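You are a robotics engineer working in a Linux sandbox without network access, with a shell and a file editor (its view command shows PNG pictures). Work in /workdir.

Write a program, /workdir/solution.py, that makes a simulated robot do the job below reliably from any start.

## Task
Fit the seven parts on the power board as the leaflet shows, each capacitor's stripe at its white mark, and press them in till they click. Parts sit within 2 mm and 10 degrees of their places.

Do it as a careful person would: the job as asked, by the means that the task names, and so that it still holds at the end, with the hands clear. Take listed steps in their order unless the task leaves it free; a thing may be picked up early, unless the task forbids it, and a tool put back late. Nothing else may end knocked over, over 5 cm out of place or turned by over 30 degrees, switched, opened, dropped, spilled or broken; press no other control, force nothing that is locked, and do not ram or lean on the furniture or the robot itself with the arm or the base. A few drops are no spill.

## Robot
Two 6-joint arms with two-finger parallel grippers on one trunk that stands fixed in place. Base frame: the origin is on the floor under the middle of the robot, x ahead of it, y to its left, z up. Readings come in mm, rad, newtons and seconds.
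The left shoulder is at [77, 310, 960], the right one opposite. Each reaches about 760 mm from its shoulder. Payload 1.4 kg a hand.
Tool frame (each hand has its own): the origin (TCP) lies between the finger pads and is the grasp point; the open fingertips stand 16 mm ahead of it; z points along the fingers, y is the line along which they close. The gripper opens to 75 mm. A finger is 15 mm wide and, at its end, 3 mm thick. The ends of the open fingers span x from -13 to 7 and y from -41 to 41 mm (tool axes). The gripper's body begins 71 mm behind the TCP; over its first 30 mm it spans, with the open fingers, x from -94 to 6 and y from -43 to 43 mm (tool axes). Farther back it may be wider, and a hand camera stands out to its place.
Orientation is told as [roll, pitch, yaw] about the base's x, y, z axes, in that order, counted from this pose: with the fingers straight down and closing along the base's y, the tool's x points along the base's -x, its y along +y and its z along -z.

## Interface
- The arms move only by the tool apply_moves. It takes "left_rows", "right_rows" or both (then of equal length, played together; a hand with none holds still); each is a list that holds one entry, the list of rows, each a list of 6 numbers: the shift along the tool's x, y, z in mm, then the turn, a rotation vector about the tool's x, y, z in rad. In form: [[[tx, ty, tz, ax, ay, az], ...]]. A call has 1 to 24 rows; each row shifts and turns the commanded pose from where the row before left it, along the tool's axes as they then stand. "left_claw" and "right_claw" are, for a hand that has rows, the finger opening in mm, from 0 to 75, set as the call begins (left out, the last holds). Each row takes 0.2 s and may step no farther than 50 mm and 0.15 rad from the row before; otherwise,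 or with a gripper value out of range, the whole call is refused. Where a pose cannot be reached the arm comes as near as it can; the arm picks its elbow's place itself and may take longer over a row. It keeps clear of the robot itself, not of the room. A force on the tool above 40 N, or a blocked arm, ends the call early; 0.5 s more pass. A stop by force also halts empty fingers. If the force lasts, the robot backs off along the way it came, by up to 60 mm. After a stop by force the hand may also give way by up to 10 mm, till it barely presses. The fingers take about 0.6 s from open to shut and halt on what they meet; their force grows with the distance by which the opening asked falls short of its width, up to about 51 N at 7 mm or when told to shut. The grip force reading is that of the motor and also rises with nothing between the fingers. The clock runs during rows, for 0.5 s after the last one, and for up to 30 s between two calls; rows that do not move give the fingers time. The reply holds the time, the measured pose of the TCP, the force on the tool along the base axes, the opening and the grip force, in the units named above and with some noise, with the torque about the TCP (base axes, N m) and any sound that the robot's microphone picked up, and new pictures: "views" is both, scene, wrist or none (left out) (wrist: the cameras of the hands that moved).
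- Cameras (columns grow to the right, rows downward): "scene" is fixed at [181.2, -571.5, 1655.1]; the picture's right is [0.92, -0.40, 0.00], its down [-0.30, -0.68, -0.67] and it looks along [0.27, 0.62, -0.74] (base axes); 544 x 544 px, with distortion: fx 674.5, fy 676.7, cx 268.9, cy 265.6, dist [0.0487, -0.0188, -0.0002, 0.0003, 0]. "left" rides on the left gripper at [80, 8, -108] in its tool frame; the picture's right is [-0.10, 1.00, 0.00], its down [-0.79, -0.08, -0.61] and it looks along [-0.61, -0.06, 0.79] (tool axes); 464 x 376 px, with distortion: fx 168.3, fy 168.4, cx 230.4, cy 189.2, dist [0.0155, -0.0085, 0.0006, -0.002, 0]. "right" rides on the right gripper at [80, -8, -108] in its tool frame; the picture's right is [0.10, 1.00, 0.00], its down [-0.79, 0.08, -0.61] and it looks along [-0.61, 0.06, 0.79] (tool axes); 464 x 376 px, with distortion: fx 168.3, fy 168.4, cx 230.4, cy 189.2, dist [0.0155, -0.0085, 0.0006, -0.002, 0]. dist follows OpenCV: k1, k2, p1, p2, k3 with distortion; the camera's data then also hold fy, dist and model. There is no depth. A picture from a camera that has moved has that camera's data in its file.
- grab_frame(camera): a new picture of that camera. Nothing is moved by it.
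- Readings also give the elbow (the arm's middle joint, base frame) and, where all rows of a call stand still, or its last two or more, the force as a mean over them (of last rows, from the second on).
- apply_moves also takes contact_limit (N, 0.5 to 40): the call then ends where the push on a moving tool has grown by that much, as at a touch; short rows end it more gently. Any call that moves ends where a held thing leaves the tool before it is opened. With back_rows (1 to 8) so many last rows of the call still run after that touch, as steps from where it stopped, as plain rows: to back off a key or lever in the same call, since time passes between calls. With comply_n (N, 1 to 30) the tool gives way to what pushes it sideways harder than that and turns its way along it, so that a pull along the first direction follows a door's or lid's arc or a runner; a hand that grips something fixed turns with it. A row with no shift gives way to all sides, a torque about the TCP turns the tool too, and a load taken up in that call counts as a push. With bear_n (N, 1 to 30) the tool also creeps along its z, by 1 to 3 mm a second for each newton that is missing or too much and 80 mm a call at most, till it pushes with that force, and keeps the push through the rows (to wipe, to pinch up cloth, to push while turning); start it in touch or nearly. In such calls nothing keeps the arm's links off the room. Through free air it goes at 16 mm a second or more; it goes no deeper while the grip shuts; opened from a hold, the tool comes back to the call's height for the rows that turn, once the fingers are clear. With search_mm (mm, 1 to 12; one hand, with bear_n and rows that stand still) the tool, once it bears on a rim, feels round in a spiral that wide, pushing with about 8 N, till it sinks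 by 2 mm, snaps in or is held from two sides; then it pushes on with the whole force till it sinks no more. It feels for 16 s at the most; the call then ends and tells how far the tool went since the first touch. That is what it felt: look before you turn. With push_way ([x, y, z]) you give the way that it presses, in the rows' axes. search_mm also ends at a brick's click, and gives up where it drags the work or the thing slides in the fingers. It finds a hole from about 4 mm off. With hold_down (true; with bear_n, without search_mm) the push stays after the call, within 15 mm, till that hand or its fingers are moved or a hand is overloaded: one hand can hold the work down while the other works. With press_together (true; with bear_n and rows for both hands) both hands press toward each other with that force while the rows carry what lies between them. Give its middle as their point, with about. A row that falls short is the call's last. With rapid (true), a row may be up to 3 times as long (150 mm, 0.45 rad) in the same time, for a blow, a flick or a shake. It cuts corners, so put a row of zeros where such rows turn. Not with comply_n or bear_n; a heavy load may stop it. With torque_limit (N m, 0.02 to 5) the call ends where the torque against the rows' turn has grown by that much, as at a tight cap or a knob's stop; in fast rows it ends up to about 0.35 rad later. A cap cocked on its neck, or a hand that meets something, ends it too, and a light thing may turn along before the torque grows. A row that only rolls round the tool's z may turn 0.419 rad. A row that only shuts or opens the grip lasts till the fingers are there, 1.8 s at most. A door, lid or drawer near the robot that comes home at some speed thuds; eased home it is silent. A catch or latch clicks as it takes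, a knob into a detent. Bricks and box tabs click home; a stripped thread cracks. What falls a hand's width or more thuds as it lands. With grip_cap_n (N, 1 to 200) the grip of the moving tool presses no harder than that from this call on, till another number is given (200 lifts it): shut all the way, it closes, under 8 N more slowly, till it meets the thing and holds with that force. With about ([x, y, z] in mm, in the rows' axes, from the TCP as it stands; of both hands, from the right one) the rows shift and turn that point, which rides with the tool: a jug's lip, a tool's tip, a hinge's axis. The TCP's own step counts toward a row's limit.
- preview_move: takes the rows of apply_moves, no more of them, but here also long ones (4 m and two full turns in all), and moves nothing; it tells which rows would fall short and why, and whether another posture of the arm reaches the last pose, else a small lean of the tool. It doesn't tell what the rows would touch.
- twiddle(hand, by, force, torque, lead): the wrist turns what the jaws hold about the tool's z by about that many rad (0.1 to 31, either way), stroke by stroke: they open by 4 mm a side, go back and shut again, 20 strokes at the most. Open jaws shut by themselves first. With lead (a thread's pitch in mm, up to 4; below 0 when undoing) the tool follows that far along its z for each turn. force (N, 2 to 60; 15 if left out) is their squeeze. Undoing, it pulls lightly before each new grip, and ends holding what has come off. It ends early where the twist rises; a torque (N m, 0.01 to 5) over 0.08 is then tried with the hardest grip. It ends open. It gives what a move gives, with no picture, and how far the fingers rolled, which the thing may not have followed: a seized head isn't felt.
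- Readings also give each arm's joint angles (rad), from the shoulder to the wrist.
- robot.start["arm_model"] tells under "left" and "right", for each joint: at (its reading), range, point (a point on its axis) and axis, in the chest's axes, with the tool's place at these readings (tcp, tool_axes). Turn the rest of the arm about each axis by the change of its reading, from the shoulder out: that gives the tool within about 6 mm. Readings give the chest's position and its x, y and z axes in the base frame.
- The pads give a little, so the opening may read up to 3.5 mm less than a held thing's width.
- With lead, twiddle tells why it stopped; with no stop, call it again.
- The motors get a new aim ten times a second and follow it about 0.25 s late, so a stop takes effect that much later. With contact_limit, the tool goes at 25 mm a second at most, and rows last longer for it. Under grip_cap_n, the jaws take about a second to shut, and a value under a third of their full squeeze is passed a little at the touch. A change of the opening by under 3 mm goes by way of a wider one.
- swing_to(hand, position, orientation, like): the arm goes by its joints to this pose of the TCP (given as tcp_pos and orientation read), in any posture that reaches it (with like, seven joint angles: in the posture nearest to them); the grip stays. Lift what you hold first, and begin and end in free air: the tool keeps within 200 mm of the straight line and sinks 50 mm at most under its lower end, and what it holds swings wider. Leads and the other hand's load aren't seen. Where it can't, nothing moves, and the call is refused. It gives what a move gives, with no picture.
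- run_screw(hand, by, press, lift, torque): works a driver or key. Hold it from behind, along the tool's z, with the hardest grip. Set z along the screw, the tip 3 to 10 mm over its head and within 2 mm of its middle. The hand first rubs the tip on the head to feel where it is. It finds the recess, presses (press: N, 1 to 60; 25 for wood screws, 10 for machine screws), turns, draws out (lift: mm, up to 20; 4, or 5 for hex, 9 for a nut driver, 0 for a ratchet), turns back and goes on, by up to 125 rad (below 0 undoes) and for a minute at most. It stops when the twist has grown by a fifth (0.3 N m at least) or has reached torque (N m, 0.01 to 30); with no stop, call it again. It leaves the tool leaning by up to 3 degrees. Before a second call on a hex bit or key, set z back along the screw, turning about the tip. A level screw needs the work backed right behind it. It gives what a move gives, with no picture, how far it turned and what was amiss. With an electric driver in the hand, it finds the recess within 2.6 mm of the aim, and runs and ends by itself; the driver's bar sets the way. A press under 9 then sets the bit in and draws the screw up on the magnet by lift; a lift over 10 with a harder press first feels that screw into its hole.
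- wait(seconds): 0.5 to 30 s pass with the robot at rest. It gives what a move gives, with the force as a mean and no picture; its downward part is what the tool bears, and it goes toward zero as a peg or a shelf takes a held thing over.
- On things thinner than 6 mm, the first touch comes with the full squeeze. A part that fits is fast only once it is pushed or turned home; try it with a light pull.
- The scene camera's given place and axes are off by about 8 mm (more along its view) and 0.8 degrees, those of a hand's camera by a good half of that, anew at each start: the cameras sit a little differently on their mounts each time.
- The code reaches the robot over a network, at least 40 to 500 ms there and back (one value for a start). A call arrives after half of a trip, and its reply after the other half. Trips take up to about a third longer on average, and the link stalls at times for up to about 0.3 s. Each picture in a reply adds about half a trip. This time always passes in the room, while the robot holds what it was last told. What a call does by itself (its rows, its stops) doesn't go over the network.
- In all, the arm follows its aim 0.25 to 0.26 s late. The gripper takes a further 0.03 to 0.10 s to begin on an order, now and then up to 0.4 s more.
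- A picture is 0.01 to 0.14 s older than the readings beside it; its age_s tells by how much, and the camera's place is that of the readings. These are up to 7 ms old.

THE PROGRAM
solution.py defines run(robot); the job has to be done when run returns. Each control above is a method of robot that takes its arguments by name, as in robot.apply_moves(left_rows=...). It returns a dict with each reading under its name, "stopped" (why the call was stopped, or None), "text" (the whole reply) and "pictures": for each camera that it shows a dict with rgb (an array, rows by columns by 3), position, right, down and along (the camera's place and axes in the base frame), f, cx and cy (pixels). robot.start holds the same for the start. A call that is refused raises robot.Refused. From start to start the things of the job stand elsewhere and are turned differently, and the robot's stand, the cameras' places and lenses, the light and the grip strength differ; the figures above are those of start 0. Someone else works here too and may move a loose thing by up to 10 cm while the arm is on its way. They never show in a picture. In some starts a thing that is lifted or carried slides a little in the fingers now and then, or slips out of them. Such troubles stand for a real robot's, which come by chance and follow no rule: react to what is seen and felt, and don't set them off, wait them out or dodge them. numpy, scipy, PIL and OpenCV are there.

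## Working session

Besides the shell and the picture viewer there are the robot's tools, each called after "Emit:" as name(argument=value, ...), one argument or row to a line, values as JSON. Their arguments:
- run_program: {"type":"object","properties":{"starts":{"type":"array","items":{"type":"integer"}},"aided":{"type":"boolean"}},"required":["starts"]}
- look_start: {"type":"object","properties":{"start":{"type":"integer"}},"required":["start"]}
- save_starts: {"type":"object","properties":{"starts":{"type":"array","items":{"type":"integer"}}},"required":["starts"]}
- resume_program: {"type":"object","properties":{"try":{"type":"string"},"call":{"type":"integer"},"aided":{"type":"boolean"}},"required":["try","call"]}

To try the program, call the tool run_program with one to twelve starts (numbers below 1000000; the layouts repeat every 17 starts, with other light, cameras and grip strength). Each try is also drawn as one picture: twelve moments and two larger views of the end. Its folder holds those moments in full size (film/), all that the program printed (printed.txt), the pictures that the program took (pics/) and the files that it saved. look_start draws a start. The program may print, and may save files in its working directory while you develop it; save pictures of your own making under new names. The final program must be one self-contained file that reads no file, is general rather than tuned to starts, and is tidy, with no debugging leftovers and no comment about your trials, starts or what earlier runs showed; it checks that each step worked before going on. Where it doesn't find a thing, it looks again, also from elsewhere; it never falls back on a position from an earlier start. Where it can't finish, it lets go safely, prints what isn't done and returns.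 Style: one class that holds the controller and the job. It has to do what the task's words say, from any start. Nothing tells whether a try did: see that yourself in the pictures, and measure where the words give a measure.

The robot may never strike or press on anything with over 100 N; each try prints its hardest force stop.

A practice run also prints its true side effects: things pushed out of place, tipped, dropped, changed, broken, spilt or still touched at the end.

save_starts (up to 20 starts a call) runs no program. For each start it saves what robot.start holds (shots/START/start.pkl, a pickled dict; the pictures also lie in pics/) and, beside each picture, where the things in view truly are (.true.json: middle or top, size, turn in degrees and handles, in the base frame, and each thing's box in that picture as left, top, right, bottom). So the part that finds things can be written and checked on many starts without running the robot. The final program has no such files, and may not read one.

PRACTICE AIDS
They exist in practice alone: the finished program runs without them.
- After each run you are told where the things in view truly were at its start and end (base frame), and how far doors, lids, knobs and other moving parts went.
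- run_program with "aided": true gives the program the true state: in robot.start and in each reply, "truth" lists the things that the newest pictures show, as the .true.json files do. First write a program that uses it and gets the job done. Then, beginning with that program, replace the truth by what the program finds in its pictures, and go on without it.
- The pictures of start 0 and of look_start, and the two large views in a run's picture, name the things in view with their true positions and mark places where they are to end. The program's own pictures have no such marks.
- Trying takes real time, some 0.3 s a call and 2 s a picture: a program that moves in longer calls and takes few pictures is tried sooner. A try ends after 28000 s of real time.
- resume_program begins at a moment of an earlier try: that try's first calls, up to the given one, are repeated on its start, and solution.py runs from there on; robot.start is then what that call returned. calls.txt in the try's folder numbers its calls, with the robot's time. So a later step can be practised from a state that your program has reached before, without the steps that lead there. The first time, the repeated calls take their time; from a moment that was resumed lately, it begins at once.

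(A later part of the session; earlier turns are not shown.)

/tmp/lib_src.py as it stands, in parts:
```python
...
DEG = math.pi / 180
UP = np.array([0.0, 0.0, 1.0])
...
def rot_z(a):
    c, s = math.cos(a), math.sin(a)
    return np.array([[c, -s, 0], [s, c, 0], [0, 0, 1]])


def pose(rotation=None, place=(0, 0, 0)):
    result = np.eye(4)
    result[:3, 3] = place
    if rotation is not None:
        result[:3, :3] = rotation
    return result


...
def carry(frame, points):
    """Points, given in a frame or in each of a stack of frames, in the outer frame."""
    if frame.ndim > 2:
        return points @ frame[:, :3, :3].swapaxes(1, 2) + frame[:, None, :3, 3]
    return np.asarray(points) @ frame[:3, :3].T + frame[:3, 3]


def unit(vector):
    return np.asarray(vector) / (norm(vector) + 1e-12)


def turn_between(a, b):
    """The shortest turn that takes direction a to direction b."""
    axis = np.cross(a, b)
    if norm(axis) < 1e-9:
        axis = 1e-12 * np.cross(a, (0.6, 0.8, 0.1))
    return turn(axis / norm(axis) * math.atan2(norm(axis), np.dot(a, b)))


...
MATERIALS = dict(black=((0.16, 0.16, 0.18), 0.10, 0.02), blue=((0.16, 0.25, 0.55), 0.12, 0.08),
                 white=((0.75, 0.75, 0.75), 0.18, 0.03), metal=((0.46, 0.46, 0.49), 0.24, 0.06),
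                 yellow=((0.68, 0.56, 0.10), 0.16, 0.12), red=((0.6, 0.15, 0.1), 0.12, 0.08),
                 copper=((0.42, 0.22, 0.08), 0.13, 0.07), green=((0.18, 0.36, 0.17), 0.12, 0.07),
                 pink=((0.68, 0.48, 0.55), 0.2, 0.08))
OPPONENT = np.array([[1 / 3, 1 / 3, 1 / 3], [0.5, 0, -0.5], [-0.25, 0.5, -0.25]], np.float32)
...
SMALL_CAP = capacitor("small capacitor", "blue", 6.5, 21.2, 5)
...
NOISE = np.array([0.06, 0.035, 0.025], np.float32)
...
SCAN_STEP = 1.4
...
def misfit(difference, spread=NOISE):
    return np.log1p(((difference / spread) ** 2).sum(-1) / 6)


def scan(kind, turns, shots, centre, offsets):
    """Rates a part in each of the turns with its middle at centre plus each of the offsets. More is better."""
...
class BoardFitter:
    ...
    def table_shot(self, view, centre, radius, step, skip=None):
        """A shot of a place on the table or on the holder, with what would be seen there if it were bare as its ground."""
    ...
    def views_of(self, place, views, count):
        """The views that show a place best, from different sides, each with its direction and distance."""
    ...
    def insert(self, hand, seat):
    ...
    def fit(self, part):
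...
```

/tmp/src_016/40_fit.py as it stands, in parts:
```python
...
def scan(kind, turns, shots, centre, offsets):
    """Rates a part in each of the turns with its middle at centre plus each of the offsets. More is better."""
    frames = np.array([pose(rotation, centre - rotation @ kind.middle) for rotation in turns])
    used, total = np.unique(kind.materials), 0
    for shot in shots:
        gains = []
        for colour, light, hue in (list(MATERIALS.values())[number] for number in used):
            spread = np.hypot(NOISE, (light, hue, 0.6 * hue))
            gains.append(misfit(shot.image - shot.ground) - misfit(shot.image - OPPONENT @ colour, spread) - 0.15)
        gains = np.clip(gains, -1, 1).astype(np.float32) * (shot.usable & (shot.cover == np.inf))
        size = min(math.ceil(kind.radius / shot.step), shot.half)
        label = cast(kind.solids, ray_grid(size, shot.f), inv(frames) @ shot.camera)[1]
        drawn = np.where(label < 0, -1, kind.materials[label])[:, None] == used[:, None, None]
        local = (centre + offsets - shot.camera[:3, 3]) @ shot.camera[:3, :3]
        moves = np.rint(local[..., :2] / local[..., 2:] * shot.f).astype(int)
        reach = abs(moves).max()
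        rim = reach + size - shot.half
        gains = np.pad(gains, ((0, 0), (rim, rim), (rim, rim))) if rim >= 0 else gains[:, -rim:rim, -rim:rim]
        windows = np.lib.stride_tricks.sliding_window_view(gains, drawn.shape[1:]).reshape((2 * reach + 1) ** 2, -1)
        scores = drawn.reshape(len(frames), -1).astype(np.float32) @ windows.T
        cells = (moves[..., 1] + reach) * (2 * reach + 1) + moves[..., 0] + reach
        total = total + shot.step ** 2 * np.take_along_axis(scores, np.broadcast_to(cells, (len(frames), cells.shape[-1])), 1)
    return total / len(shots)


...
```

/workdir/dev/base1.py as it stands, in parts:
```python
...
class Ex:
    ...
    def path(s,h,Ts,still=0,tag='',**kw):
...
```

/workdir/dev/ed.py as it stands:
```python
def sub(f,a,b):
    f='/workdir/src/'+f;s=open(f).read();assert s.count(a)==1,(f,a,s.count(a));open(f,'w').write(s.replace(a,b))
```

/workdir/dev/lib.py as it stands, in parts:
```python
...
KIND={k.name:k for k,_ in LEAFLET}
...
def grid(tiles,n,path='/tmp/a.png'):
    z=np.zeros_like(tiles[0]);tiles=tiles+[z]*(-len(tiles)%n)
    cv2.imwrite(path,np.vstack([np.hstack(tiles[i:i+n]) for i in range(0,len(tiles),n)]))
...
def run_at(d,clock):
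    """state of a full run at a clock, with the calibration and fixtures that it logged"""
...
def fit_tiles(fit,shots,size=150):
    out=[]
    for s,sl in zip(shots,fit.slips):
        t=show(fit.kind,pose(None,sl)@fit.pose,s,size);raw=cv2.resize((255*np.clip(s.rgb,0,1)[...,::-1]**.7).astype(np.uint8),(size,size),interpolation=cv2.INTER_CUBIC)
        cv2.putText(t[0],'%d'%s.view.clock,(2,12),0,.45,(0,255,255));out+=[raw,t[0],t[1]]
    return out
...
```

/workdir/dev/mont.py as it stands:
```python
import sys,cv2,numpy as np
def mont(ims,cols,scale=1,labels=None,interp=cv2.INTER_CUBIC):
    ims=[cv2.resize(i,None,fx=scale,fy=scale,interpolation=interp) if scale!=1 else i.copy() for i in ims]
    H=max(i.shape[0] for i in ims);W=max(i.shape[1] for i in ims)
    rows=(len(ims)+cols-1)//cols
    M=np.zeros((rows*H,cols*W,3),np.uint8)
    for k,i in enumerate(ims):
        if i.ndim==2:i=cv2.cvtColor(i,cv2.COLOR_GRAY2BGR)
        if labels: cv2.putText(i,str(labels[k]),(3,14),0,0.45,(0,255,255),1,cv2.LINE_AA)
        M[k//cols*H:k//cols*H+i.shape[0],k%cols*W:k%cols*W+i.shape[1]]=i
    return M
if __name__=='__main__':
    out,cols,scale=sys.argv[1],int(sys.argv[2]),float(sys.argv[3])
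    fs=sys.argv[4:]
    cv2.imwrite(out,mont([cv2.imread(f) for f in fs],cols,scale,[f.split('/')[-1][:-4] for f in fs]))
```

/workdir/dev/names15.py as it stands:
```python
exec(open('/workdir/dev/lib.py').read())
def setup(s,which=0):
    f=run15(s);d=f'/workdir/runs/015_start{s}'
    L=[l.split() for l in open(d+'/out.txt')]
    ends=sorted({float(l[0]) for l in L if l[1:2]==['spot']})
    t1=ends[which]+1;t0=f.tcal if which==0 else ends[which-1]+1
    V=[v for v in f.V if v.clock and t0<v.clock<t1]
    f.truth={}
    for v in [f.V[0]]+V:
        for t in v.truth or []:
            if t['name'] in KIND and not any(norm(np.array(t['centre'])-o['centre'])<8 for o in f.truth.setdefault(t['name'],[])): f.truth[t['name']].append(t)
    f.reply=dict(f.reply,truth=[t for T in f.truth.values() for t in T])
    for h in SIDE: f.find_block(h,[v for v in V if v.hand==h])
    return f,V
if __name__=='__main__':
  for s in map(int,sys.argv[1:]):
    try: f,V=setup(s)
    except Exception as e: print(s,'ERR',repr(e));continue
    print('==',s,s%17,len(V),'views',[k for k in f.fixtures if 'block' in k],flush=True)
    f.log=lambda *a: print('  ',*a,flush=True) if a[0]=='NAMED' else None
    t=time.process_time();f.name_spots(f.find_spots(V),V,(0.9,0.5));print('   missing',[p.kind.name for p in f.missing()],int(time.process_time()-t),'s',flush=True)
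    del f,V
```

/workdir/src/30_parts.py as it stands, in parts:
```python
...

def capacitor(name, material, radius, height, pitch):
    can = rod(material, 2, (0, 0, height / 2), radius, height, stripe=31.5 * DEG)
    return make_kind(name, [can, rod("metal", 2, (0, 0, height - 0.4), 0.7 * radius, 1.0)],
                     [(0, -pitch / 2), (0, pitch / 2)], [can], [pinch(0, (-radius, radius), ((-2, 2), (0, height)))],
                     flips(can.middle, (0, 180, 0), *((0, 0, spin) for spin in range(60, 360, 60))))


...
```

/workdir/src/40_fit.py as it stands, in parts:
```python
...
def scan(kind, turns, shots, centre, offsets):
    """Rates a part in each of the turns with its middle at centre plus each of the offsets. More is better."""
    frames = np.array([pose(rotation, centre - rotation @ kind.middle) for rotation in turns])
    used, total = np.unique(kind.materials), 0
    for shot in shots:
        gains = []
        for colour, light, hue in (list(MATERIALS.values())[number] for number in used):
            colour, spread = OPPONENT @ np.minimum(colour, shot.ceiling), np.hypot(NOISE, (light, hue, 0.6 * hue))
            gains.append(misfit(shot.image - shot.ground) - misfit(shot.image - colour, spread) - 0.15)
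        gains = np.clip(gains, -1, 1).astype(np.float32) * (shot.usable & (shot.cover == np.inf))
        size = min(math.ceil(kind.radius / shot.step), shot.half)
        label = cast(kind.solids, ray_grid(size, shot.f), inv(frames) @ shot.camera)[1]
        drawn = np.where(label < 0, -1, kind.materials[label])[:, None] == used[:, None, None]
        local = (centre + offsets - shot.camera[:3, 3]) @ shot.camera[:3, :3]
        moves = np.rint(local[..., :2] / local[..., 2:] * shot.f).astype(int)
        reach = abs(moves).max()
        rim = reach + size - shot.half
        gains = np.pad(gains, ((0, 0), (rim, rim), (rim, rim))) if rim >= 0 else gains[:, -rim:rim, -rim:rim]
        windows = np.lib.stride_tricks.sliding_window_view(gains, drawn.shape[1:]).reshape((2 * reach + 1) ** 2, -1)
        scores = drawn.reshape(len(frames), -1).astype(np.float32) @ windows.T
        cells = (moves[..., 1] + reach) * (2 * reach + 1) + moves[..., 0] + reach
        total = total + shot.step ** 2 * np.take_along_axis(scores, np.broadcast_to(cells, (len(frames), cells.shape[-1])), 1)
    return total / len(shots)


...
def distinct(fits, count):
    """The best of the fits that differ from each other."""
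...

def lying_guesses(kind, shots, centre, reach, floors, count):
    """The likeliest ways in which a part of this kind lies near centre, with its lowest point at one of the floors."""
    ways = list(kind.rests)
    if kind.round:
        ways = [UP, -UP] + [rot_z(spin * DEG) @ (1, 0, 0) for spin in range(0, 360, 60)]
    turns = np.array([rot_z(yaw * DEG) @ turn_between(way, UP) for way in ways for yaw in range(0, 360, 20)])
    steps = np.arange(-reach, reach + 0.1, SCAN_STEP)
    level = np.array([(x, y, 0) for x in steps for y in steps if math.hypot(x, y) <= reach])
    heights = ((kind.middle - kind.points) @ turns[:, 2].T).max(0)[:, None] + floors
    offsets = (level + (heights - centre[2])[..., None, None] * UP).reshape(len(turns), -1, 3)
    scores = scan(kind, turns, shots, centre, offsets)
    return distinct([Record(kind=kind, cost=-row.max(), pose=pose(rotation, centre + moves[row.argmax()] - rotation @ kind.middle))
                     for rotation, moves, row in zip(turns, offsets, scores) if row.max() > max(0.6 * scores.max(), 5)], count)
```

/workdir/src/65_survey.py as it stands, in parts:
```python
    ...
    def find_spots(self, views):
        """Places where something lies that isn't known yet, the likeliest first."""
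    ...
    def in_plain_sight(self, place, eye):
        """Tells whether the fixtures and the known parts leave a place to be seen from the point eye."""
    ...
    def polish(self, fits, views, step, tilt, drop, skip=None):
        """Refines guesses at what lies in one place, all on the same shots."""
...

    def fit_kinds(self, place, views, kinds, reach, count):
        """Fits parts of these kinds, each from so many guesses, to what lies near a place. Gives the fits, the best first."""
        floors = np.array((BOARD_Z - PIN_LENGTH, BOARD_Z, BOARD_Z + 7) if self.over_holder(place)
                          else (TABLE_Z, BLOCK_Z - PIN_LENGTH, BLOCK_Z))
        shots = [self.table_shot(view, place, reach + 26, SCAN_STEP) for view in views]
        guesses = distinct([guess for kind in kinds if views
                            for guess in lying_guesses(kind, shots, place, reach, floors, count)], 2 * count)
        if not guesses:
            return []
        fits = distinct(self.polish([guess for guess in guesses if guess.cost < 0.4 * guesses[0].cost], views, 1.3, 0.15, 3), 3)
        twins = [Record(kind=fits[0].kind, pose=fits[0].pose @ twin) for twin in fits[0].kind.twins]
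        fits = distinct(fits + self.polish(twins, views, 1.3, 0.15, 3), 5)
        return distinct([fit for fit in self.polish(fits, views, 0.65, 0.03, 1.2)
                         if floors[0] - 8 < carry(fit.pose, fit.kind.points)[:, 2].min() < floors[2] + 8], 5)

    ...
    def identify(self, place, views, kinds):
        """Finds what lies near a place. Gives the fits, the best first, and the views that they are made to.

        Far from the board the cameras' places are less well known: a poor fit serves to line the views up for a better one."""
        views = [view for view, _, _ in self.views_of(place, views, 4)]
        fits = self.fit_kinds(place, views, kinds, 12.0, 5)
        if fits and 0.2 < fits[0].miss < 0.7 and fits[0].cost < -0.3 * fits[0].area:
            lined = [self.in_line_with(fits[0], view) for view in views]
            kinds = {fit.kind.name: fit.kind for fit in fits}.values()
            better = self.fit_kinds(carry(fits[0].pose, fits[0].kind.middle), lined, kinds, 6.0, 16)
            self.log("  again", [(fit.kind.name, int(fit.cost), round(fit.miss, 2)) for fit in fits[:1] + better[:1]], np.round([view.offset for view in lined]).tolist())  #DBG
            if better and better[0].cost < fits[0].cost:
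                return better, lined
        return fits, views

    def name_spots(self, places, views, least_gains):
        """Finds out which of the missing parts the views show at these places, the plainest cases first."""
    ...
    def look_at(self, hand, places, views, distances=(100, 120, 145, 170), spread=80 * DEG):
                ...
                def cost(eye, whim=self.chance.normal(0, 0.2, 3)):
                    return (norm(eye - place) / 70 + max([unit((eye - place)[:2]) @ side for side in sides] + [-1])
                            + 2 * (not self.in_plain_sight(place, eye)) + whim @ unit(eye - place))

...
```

View /tmp/a.png

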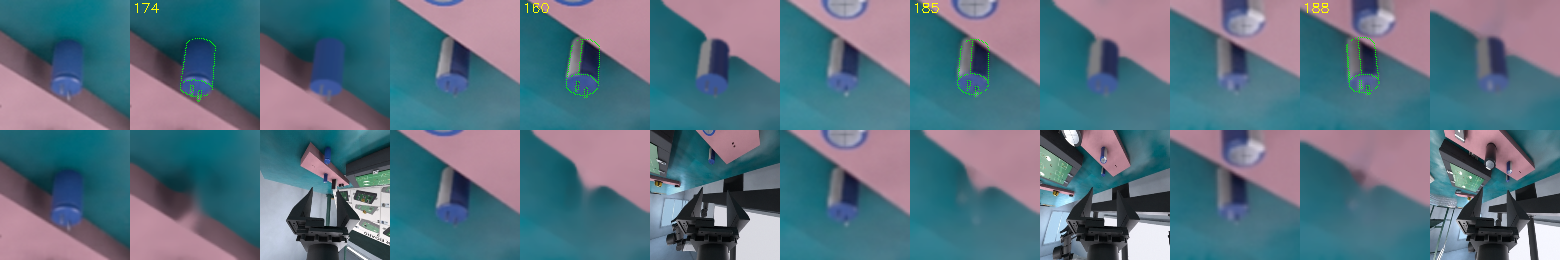

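```bash
cd /workdir; OMP_NUM_THREADS=1 timeout 500 python3 - <<'E'
exec(open('/workdir/dev/lib.py').read())
d='/workdir/runs/016_start1734';f=run_at(d,224);f.log=print
place=np.array([360,-92,772.]);V=[v for v in f.V if v.clock and 96<v.clock<224]
views=[v for v,_,_ in f.views_of(place,V,4)];K=SMALL_CAP
shots=[f.table_shot(v,place,38,SCAN_STEP) for v in views]
steps=np.arange(-6,6.1,1.4);level=np.array([(x,y,0) for x in steps for y in steps])
for nm,way,z in(('down',-UP,770.6),('down',-UP,772),('up',UP,770.6),('lie',np.array([1.,0,0]),777.5),('lie',np.array([1.,0,0]),766.5)):
    turns=np.array([rot_z(yaw*DEG)@turn_between(way,UP) for yaw in range(0,360,20)])
    print(nm,z,[scan(K,turns,[s],place,(level+(z-772)*UP)[None]).max().round() for s in shots],scan(K,turns,shots,place,(level+(z-772)*UP)[None]).max())
print(turn_between(-UP,UP).round(2))
t=[]
for s in shots:
  for m in('blue','white','metal'):
    colour,light,hue=MATERIALS[m];g=misfit(s.image-s.ground)-misfit(s.image-OPPONENT@colour,np.hypot(NOISE,(light,hue,.6*hue)))-.15
    t.append(cv2.resize(np.uint8(np.clip(g,-1,1)*127+128),(128,128),interpolation=0))
grid(t,12)
E
```

```text
down 770.6 [np.float32(144.0), np.float32(12.0), np.float32(15.0), np.float32(-28.0)] 12.879501
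down 772 [np.float32(144.0), np.float32(12.0), np.float32(15.0), np.float32(-28.0)] 20.656326
up 770.6 [np.float32(137.0), np.float32(1.0), np.float32(4.0), np.float32(-27.0)] -7.689625
lie 777.5 [np.float32(126.0), np.float32(35.0), np.float32(46.0), np.float32(15.0)] 44.822845
lie 766.5 [np.float32(96.0), np.float32(19.0), np.float32(43.0), np.float32(9.0)] -2.3494103
[[ 0.28 -0.96 -0.  ]
 [-0.96 -0.28 -0.  ]
 [ 0.    0.   -1.  ]]
```

View /tmp/a.png

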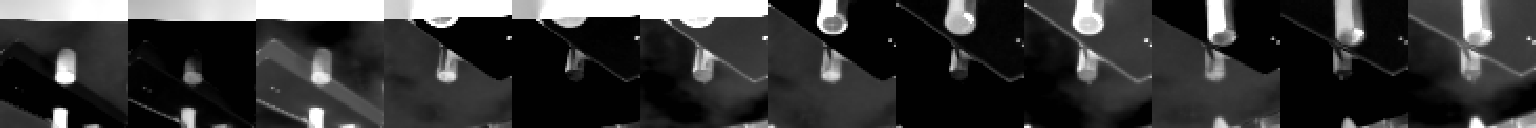

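```bash
cd /workdir; python3 - <<'E'
import sys;sys.path.insert(0,'/workdir/dev')
from ed import sub
sub('40_fit.py',"""            colour, spread = OPPONENT @ np.minimum(colour, shot.ceiling), np.hypot(NOISE, (light, hue, 0.6 * hue))
            gains.append(misfit(shot.image - shot.ground) - misfit(shot.image - colour, spread) - 0.15)""",
"""            spread = np.hypot(NOISE, (light, hue, 0.6 * hue))
            lit, shaded = (misfit(shot.image - OPPONENT @ np.minimum(np.multiply(colour, share), shot.ceiling), spread)
                           for share in (1, 0.6))
            gains.append(misfit(shot.image - shot.ground) - np.minimum(lit + 0.15, shaded + 0.22))""")
sub('40_fit.py','''def lying_guesses(kind, shots, centre, reach, floors, count):
    """The likeliest ways in which a part of this kind lies near centre, with its lowest point at one of the floors."""''',
'''def lying_guesses(kind, shots, centre, reach, floors, thorough):
    """The likeliest ways in which a part of this kind lies near centre, with its lowest point at one of the floors.

    A thorough list is longer, and holds the best guess for each face that the part can rest on."""''')
s=open('src/40_fit.py').read()
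a=s.index("    return distinct([Record(kind=kind, cost=-row.max()")
s=s[:a]+'''    guesses = [Record(kind=kind, cost=-row.max(), pose=pose(rotation, centre + moves[row.argmax()] - rotation @ kind.middle))
               for rotation, moves, row in zip(turns, offsets, scores)]
    if thorough:
        return distinct(distinct(guesses, 10) + [distinct(guesses[k:k + 18], 1)[0] for k in range(0, len(turns), 18)], 20)
    return distinct([guess for guess in guesses if -guess.cost > max(0.6 * scores.max(), 5)], 5)


'''
open('src/40_fit.py','w').write(s)
sub('65_survey.py','''    def fit_kinds(self, place, views, kinds, reach, count):
        """Fits parts of these kinds, each from so many guesses, to what lies near a place. Gives the fits, the best first."""''',
'''    def fit_kinds(self, place, views, kinds, reach, thorough):
        """Fits parts of these kinds to what lies within reach of a place. Gives the fits, the best first."""''')
sub('65_survey.py','''        guesses = distinct([guess for kind in kinds if views
                            for guess in lying_guesses(kind, shots, place, reach, floors, count)], 2 * count)
        if not guesses:
            return []
        fits = distinct(self.polish([guess for guess in guesses if guess.cost < 0.4 * guesses[0].cost], views, 1.3, 0.15, 3), 3)
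''','''        guesses = [guess for kind in kinds if views for guess in lying_guesses(kind, shots, place, reach, floors, thorough)]
        if not guesses:
            return []
        if not thorough:
            guesses = distinct(guesses, 10)
            guesses = [guess for guess in guesses if guess.cost < 0.4 * guesses[0].cost]
        fits = distinct(self.polish(guesses, views, 1.3, 0.15, 3), 3)
''')
sub('65_survey.py',"12.0, 5)","12.0, False)")
sub('65_survey.py',"6.0, 16)","6.0, True)")
sub('65_survey.py',"kinds = {fit.kind.name: fit.kind for fit in fits}.values()","kinds = {fit.kind.name: fit.kind for fit in fits if fit.cost < 0.7 * fits[0].cost}.values()")
sub('65_survey.py','''                    return (norm(eye - place) / 70 + max([unit((eye - place)[:2]) @ side for side in sides] + [-1])
                            + 2 * (not self.in_plain_sight(place, eye)) + whim @ unit(eye - place))''',
'''                    return (norm(eye - place) / 70 + max([abs(unit((eye - place)[:2]) @ side + 0.5) for side in sides] + [0])
                            + 2 * (not self.in_plain_sight(place, eye)) + whim @ unit(eye - place))''')
E
cat > dev/nameval.py <<'E'
exec(open('/workdir/dev/names15.py').read().split("if __name__")[0])
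def setup16(d):
    L=[l.split() for l in open(d+'/out.txt')];t1=min(float(l[0]) for l in L if l[1:2]==['spot'])+1;t0=[float(l[0]) for l in L if l[1:2]==['leaflet']][1]+1
    f=run_at(d,t1);V=[v for v in f.V if v.clock and t0<v.clock<t1];f.truth={}
    for v in [f.V[0]]+V:
        for t in v.truth or []:
            if t['name'] in KIND and not any(norm(np.array(t['centre'])-o['centre'])<8 for o in f.truth.setdefault(t['name'],[])): f.truth[t['name']].append(t)
    return f,V
for a in sys.argv[1:]:
    f,V=setup(int(a)) if a.isdigit() else setup16('/workdir/runs/'+a)
    n=[0];f.log=lambda *a: n.__setitem__(0,n[0]+(a[0]=='  again'))
    t=time.process_time();f.name_spots(f.find_spots(V),V,(0.9,0.5));out=[]
    for p in f.parts:
        if p.pose is None: out.append(p.kind.name[:5]+':-');continue
        c=carry(p.pose,(0,0,(p.kind.height-5)/2));T=min(f.truth[p.kind.name],key=lambda t:norm(c-t['centre']))
        dy=(np.degrees(np.arctan2(p.pose[1,0],p.pose[0,0]))-T['yaw']+180)%360-180;dt=np.degrees(np.arccos(np.clip(p.pose[2,2],-1,1)))-T['tilt']
        if p.kind.half_turn: dy=(dy+90)%180-90
        ok=norm(c-T['centre'])<25 and abs(dt)<15 and abs(dy)<20
        out.append('%.2f'%p.fits[0].miss if ok else '[%s d%.0f y%.0f t%.0f/%d m%.2f w%s]'%(p.kind.name[:5],norm(c-T['centre']),dy,dt+T['tilt'],T['tilt'],p.fits[0].miss,[int(w.cost) for w in p.ways][1:3]))
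    print(a,'L%d'%(int(a[-4:])%17),*out,'again',n[0],int(time.process_time()-t),'s',flush=True);del f,V
E
export OMP_NUM_THREADS=1; (timeout 560 python3 dev/nameval.py 1717 1718 1720 1722 1723 1725 016_start1734 016_start1742 > /tmp/n1.txt 2>&1 &) ; timeout 560 python3 dev/nameval.py 1726 1727 1728 1729 1732 1733 016_start1745 016_start1750 >/tmp/n2.txt 2>&1; sleep 20; cat /tmp/n1.txt /tmp/n2.txt
```

```text
1717 L0 0.09 0.24 0.17 0.23 0.14 [heat  d21 y-178 t73/108 m0.21 w[185]] 0.11 again 6 94 s
1718 L1 0.09 0.20 0.12 small:- 0.15 0.12 0.10 again 1 47 s
1720 L3 0.14 0.20 0.13 0.13 0.13 heat :- 0.11 again 3 58 s
1726 L9 [barre d70 y-84 t88/90 m0.27 w[66, 76]] 0.27 [small d455 y-170 t1/0 m0.33 w[7, 60]] [small d83 y-64 t90/0 m0.12 w[3, 55]] [trans d467 y-132 t88/0 m0.29 w[0]] [heat  d523 y50 t87/0 m0.14 w[]] [large d130 y-155 t79/0 m0.32 w[95]] again 9 126 s
1727 L10 0.13 0.19 0.12 0.13 0.19 0.21 large:- again 2 59 s
1728 L11 0.16 0.20 0.16 0.20 0.15 0.10 0.14 again 2 46 s
Traceback (most recent call last):
  File "/workdir/dev/nameval.py", line 10, in <module>
    f,V=setup(int(a)) if a.isdigit() else setup16('/workdir/runs/'+a)
        ~~~~~^^^^^^^^
  File "<string>", line 6, in setup
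IndexError: list index out of range
```

```bash
cd /workdir; export OMP_NUM_THREADS=1; cat > dev/namedet.py <<'E'
exec(open('/workdir/dev/nameval.py').read().split("for a in sys.argv")[0])
a=sys.argv[1];f,V=setup(int(a)) if a.isdigit() else setup16('/workdir/runs/'+a)
for n,T in f.truth.items(): print(n,[(t['centre'],t['yaw'],t['tilt']) for t in T])
f.log=lambda *a: print(*[str(x).replace('np.float64','').replace('capacitor','')[:150] for x in a])
f.name_spots(f.find_spots(V),V,(0.9,0.5))
t=[]
for p in f.parts:
    if p.pose is not None: t+=(fit_tiles(p.fits[0],p.shots,125)+[np.zeros((125,125,3),np.uint8)]*12)[:12]
grid(t,12)
E
timeout 300 python3 dev/namedet.py 1726; cat /tmp/n1.txt
```

```text
barrel jack [([496.0, -263.0, 783.0], -138.0, 90)]
ring choke [([458.0, 200.0, 786.0], -75.0, 0)]
small capacitor [([360.0, -177.0, 785.0], -116.0, 0), ([401.0, -197.0, 785.0], -26.0, 0)]
transformer [([511.0, 214.0, 786.0], -75.0, 0)]
heat sink [([569.0, 230.0, 788.0], -75.0, 0)]
large capacitor [([446.0, -219.0, 790.0], 154.0, 0)]
  again [('transformer', -12185, (0.38)), ('transformer', -14096, (0.29))] [[4.0, 0.0, -9.0], [0.0, 0.0, -4.0], [-1.0, -3.0, -2.0], [1.0, -0.0, -3.0]]
spot [ 270. -182.  772.] [('transformer', -14096, (0.29), 8080), ('transformer', -14095, (0.29), 8063), ('transformer', -13593, (0.35), 7755)]
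NAMED transformer vs [-203.1 -420.    12.6] yaw 153/-75 tilt 88/0 [0, 0]
spot [506. 216. 784.] [('heat sink', -7086, (0.84), 8616), ('heat sink', -6976, (0.86), 8393), ('ring choke', -6900, (0.77), 6547), ('heat sink', -6845, (0.86), 8553), ('he
spot [ 286. -210.  772.] [('heat sink', -5027, (0.14), 4196), ('heat sink', -4193, (0.16), 3632), ('heat sink', -4109, (0.06), 4058), ('heat sink', -4018, (0.31), 3620), ('hea
NAMED heat sink vs [-259.4 -454.1    5.2] yaw -25/-75 tilt 87/0 [0]
spot [ 260. -162.  772.] [('large ', 146, (0.06), 1352), ('large ', 183, (0.06), 1466), ('large ', 195, (0.06), 1623), ('large ', 255, (0.09), 1678), ('large ', 360, (0.08), 1
  again [('large ', -3634, (0.31))] [[-3.0, -8.0, -5.0], [0.0, 0.0, -1.0], [-3.0, -8.0, -5.0], [6.0, 2.0, -4.0]]
spot [ 292. -188.  772.] [('large ', -3634, (0.31), 4252), ('large ', -3496, (0.34), 4395)]
spot [ 248. -188.  772.] []
  again [('large ', -3649, (0.3))] [[1.0, -2.0, -9.0], [-1.0, 0.0, -1.0], [-0.0, -4.0, -9.0], [5.0, 2.0, -2.0]]
spot [ 282. -160.  772.] [('large ', -3649, (0.3), 4283), ('large ', -3410, (0.42), 3796), ('large ', -3307, (0.42), 3876)]
spot [ 440. -218.  784.] [('large ', -5270, (0.14), 6648), ('large ', -4463, (0.18), 6668), ('barrel jack', -3507, (0.27), 3461), ('barrel jack', -3482, (0.27), 3470)]
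  again [('barrel jack', -2653, (0.35)), ('barrel jack', -2717, (0.35))] [[1.0, -0.0, 1.0], [1.0, 1.0, 2.0], [-3.0, 3.0, -4.0], [-1.0, 3.0, 2.0]]
spot [566. 230. 784.] [('barrel jack', -2717, (0.35), 3365), ('barrel jack', -2707, (0.36), 3456), ('barrel jack', -2700, (0.34), 3359), ('barrel jack', -2689, (0.35), 3413
spot [ 282. -136.  772.] []
  again [('ring choke', -4997, (0.27)), ('ring choke', -4991, (0.28))] [[0.0, 1.0, -1.0], [1.0, -1.0, 0.0], [-1.0, 1.0, -1.0], [0.0, -1.0, -1.0]]
spot [454. 202. 784.] [('ring choke', -4997, (0.27), 4251), ('ring choke', -3472, (0.44), 4691), ('barrel jack', -3288, (0.58), 3498), ('ring choke', -2858, (0.59), 4265)]
NAMED ring choke vs [-4.6  1.9 -0.7] yaw 103/-75 tilt 2/0 [0]
spot [ 282. -232.  772.] [('small ', -462, (0.12), 642), ('small ', -461, (0.12), 637), ('small ', -414, (0.1), 722), ('small ', -398, (0.11), 645), ('small ', -398, (0.11), 6
spot [ 270. -182.  772.] []
spot [506. 216. 784.] [('large ', -4541, (1.16), 8313), ('large ', -4500, (1.15), 8509), ('large ', -4367, (1.12), 8460), ('large ', -4325, (1.16), 8461), ('large ', -4305,
spot [ 286. -210.  772.] []
spot [ 260. -162.  772.] [('large ', 146, (0.06), 1352), ('large ', 183, (0.06), 1466), ('large ', 195, (0.06), 1623), ('large ', 255, (0.09), 1678), ('large ', 360, (0.08), 1
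  again [('large ', -3644, (0.32))] [[-3.0, -8.0, -5.0], [1.0, -0.0, -1.0], [-3.0, -8.0, -5.0], [6.0, 2.0, -5.0]]
spot [ 292. -188.  772.] [('large ', -3644, (0.32), 4296), ('large ', -3549, (0.34), 4462)]
NAMED large  vs [-127.    27.9    2.2] yaw -1/154 tilt 79/0 [0, 95]
spot [ 248. -188.  772.] []
spot [ 282. -160.  772.] []
  again [('barrel jack', -3548, (0.27)), ('barrel jack', -3515, (0.27))] [[0.0, 0.0, 0.0], [0.0, -0.0, 1.0], [2.0, -3.0, 0.0], [-1.0, -1.0, 1.0]]
spot [ 440. -218.  784.] [('barrel jack', -3548, (0.27), 3559), ('barrel jack', -3481, (0.28), 3546), ('barrel jack', -3472, (0.27), 3511), ('barrel jack', -3463, (0.27), 3468
NAMED barrel jack vs [-53.3  43.5  10.3] yaw 138/-138 tilt 88/90 [0, 66, 76, 84, 171]
  again [('small ', -1961, (0.36)), ('small ', -2122, (0.33))] [[0.0, -2.0, 3.0], [2.0, -1.0, 2.0], [-5.0, 1.0, -1.0], [-1.0, 1.0, 0.0]]
spot [566. 230. 784.] [('small ', -2122, (0.33), 3193), ('small ', -2114, (0.33), 3185), ('small ', -2061, (0.34), 3191), ('small ', -2036, (0.34), 3194), ('small ', -2036,
NAMED small  vs [202.1 407.8   6.2] yaw 74/-116 tilt 1/0 [0, 7, 60, 85, 85]
  again [('small ', -631, (0.37)), ('small ', -832, (0.25))] [[-3.0, -2.0, 2.0], [-4.0, 2.0, -6.0], [0.0, 0.0, 0.0], [5.0, 3.0, -1.0]]
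spot [ 282. -136.  772.] [('small ', -832, (0.25), 1757), ('small ', -815, (0.25), 1748), ('small ', -813, (0.25), 1743), ('small ', -801, (0.28), 1737)]
spot [ 282. -232.  772.] [('small ', -466, (0.12), 631), ('small ', -463, (0.12), 627), ('small ', -411, (0.11), 635), ('small ', -397, (0.11), 648), ('small ', -397, (0.11), 
NAMED small  vs [-55.4 -62.   -1.2] yaw 180/-116 tilt 90/0 [0, 3, 55, 69, 69]
1717 L0 0.09 0.24 0.17 0.23 0.14 [heat  d21 y-178 t73/108 m0.21 w[185]] 0.11 again 6 94 s
1718 L1 0.09 0.20 0.12 small:- 0.15 0.12 0.10 again 1 47 s
1720 L3 0.14 0.20 0.13 0.13 0.13 heat :- 0.11 again 3 58 s
1722 L5 0.12 0.22 0.17 0.16 0.13 heat :- 0.11 again 3 88 s
1723 L6 0.13 0.20 0.14 0.27 0.15 0.13 0.13 again 5 79 s
```

View /tmp/a.png

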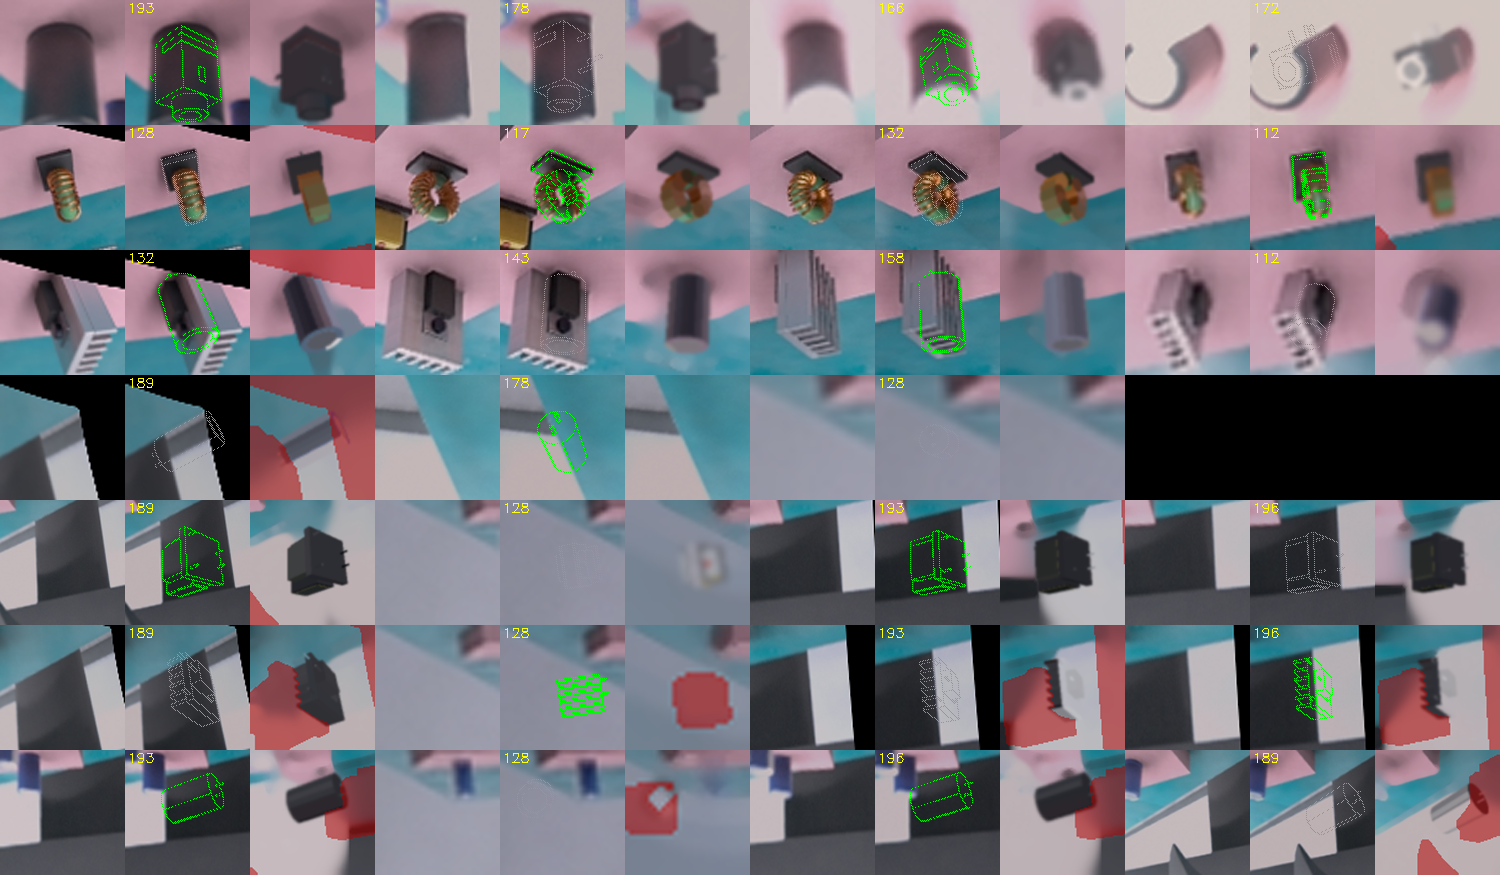

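```bash
cd /workdir; ls; wc -l src/*; cat /tmp/n1.txt | tail -40
```

```text
dev
pics
runs
shots
solution.py
src
start0
   217 src/00_head.py
   173 src/10_cam.py
    80 src/20_hand.py
   159 src/30_parts.py
    90 src/35_grasp.py
   314 src/40_fit.py
   114 src/45_map.py
   261 src/50_rig.py
   162 src/60_plan.py
   432 src/65_survey.py
   185 src/68_choose.py
   215 src/70_hold.py
   105 src/75_insert.py
    81 src/80_job.py
  2588 total
1717 L0 0.09 0.24 0.17 0.23 0.14 [heat  d21 y-178 t73/108 m0.21 w[185]] 0.11 again 6 94 s
1718 L1 0.09 0.20 0.12 small:- 0.15 0.12 0.10 again 1 47 s
1720 L3 0.14 0.20 0.13 0.13 0.13 heat :- 0.11 again 3 58 s
1722 L5 0.12 0.22 0.17 0.16 0.13 heat :- 0.11 again 3 88 s
1723 L6 0.13 0.20 0.14 0.27 0.15 0.13 0.13 again 5 79 s
```

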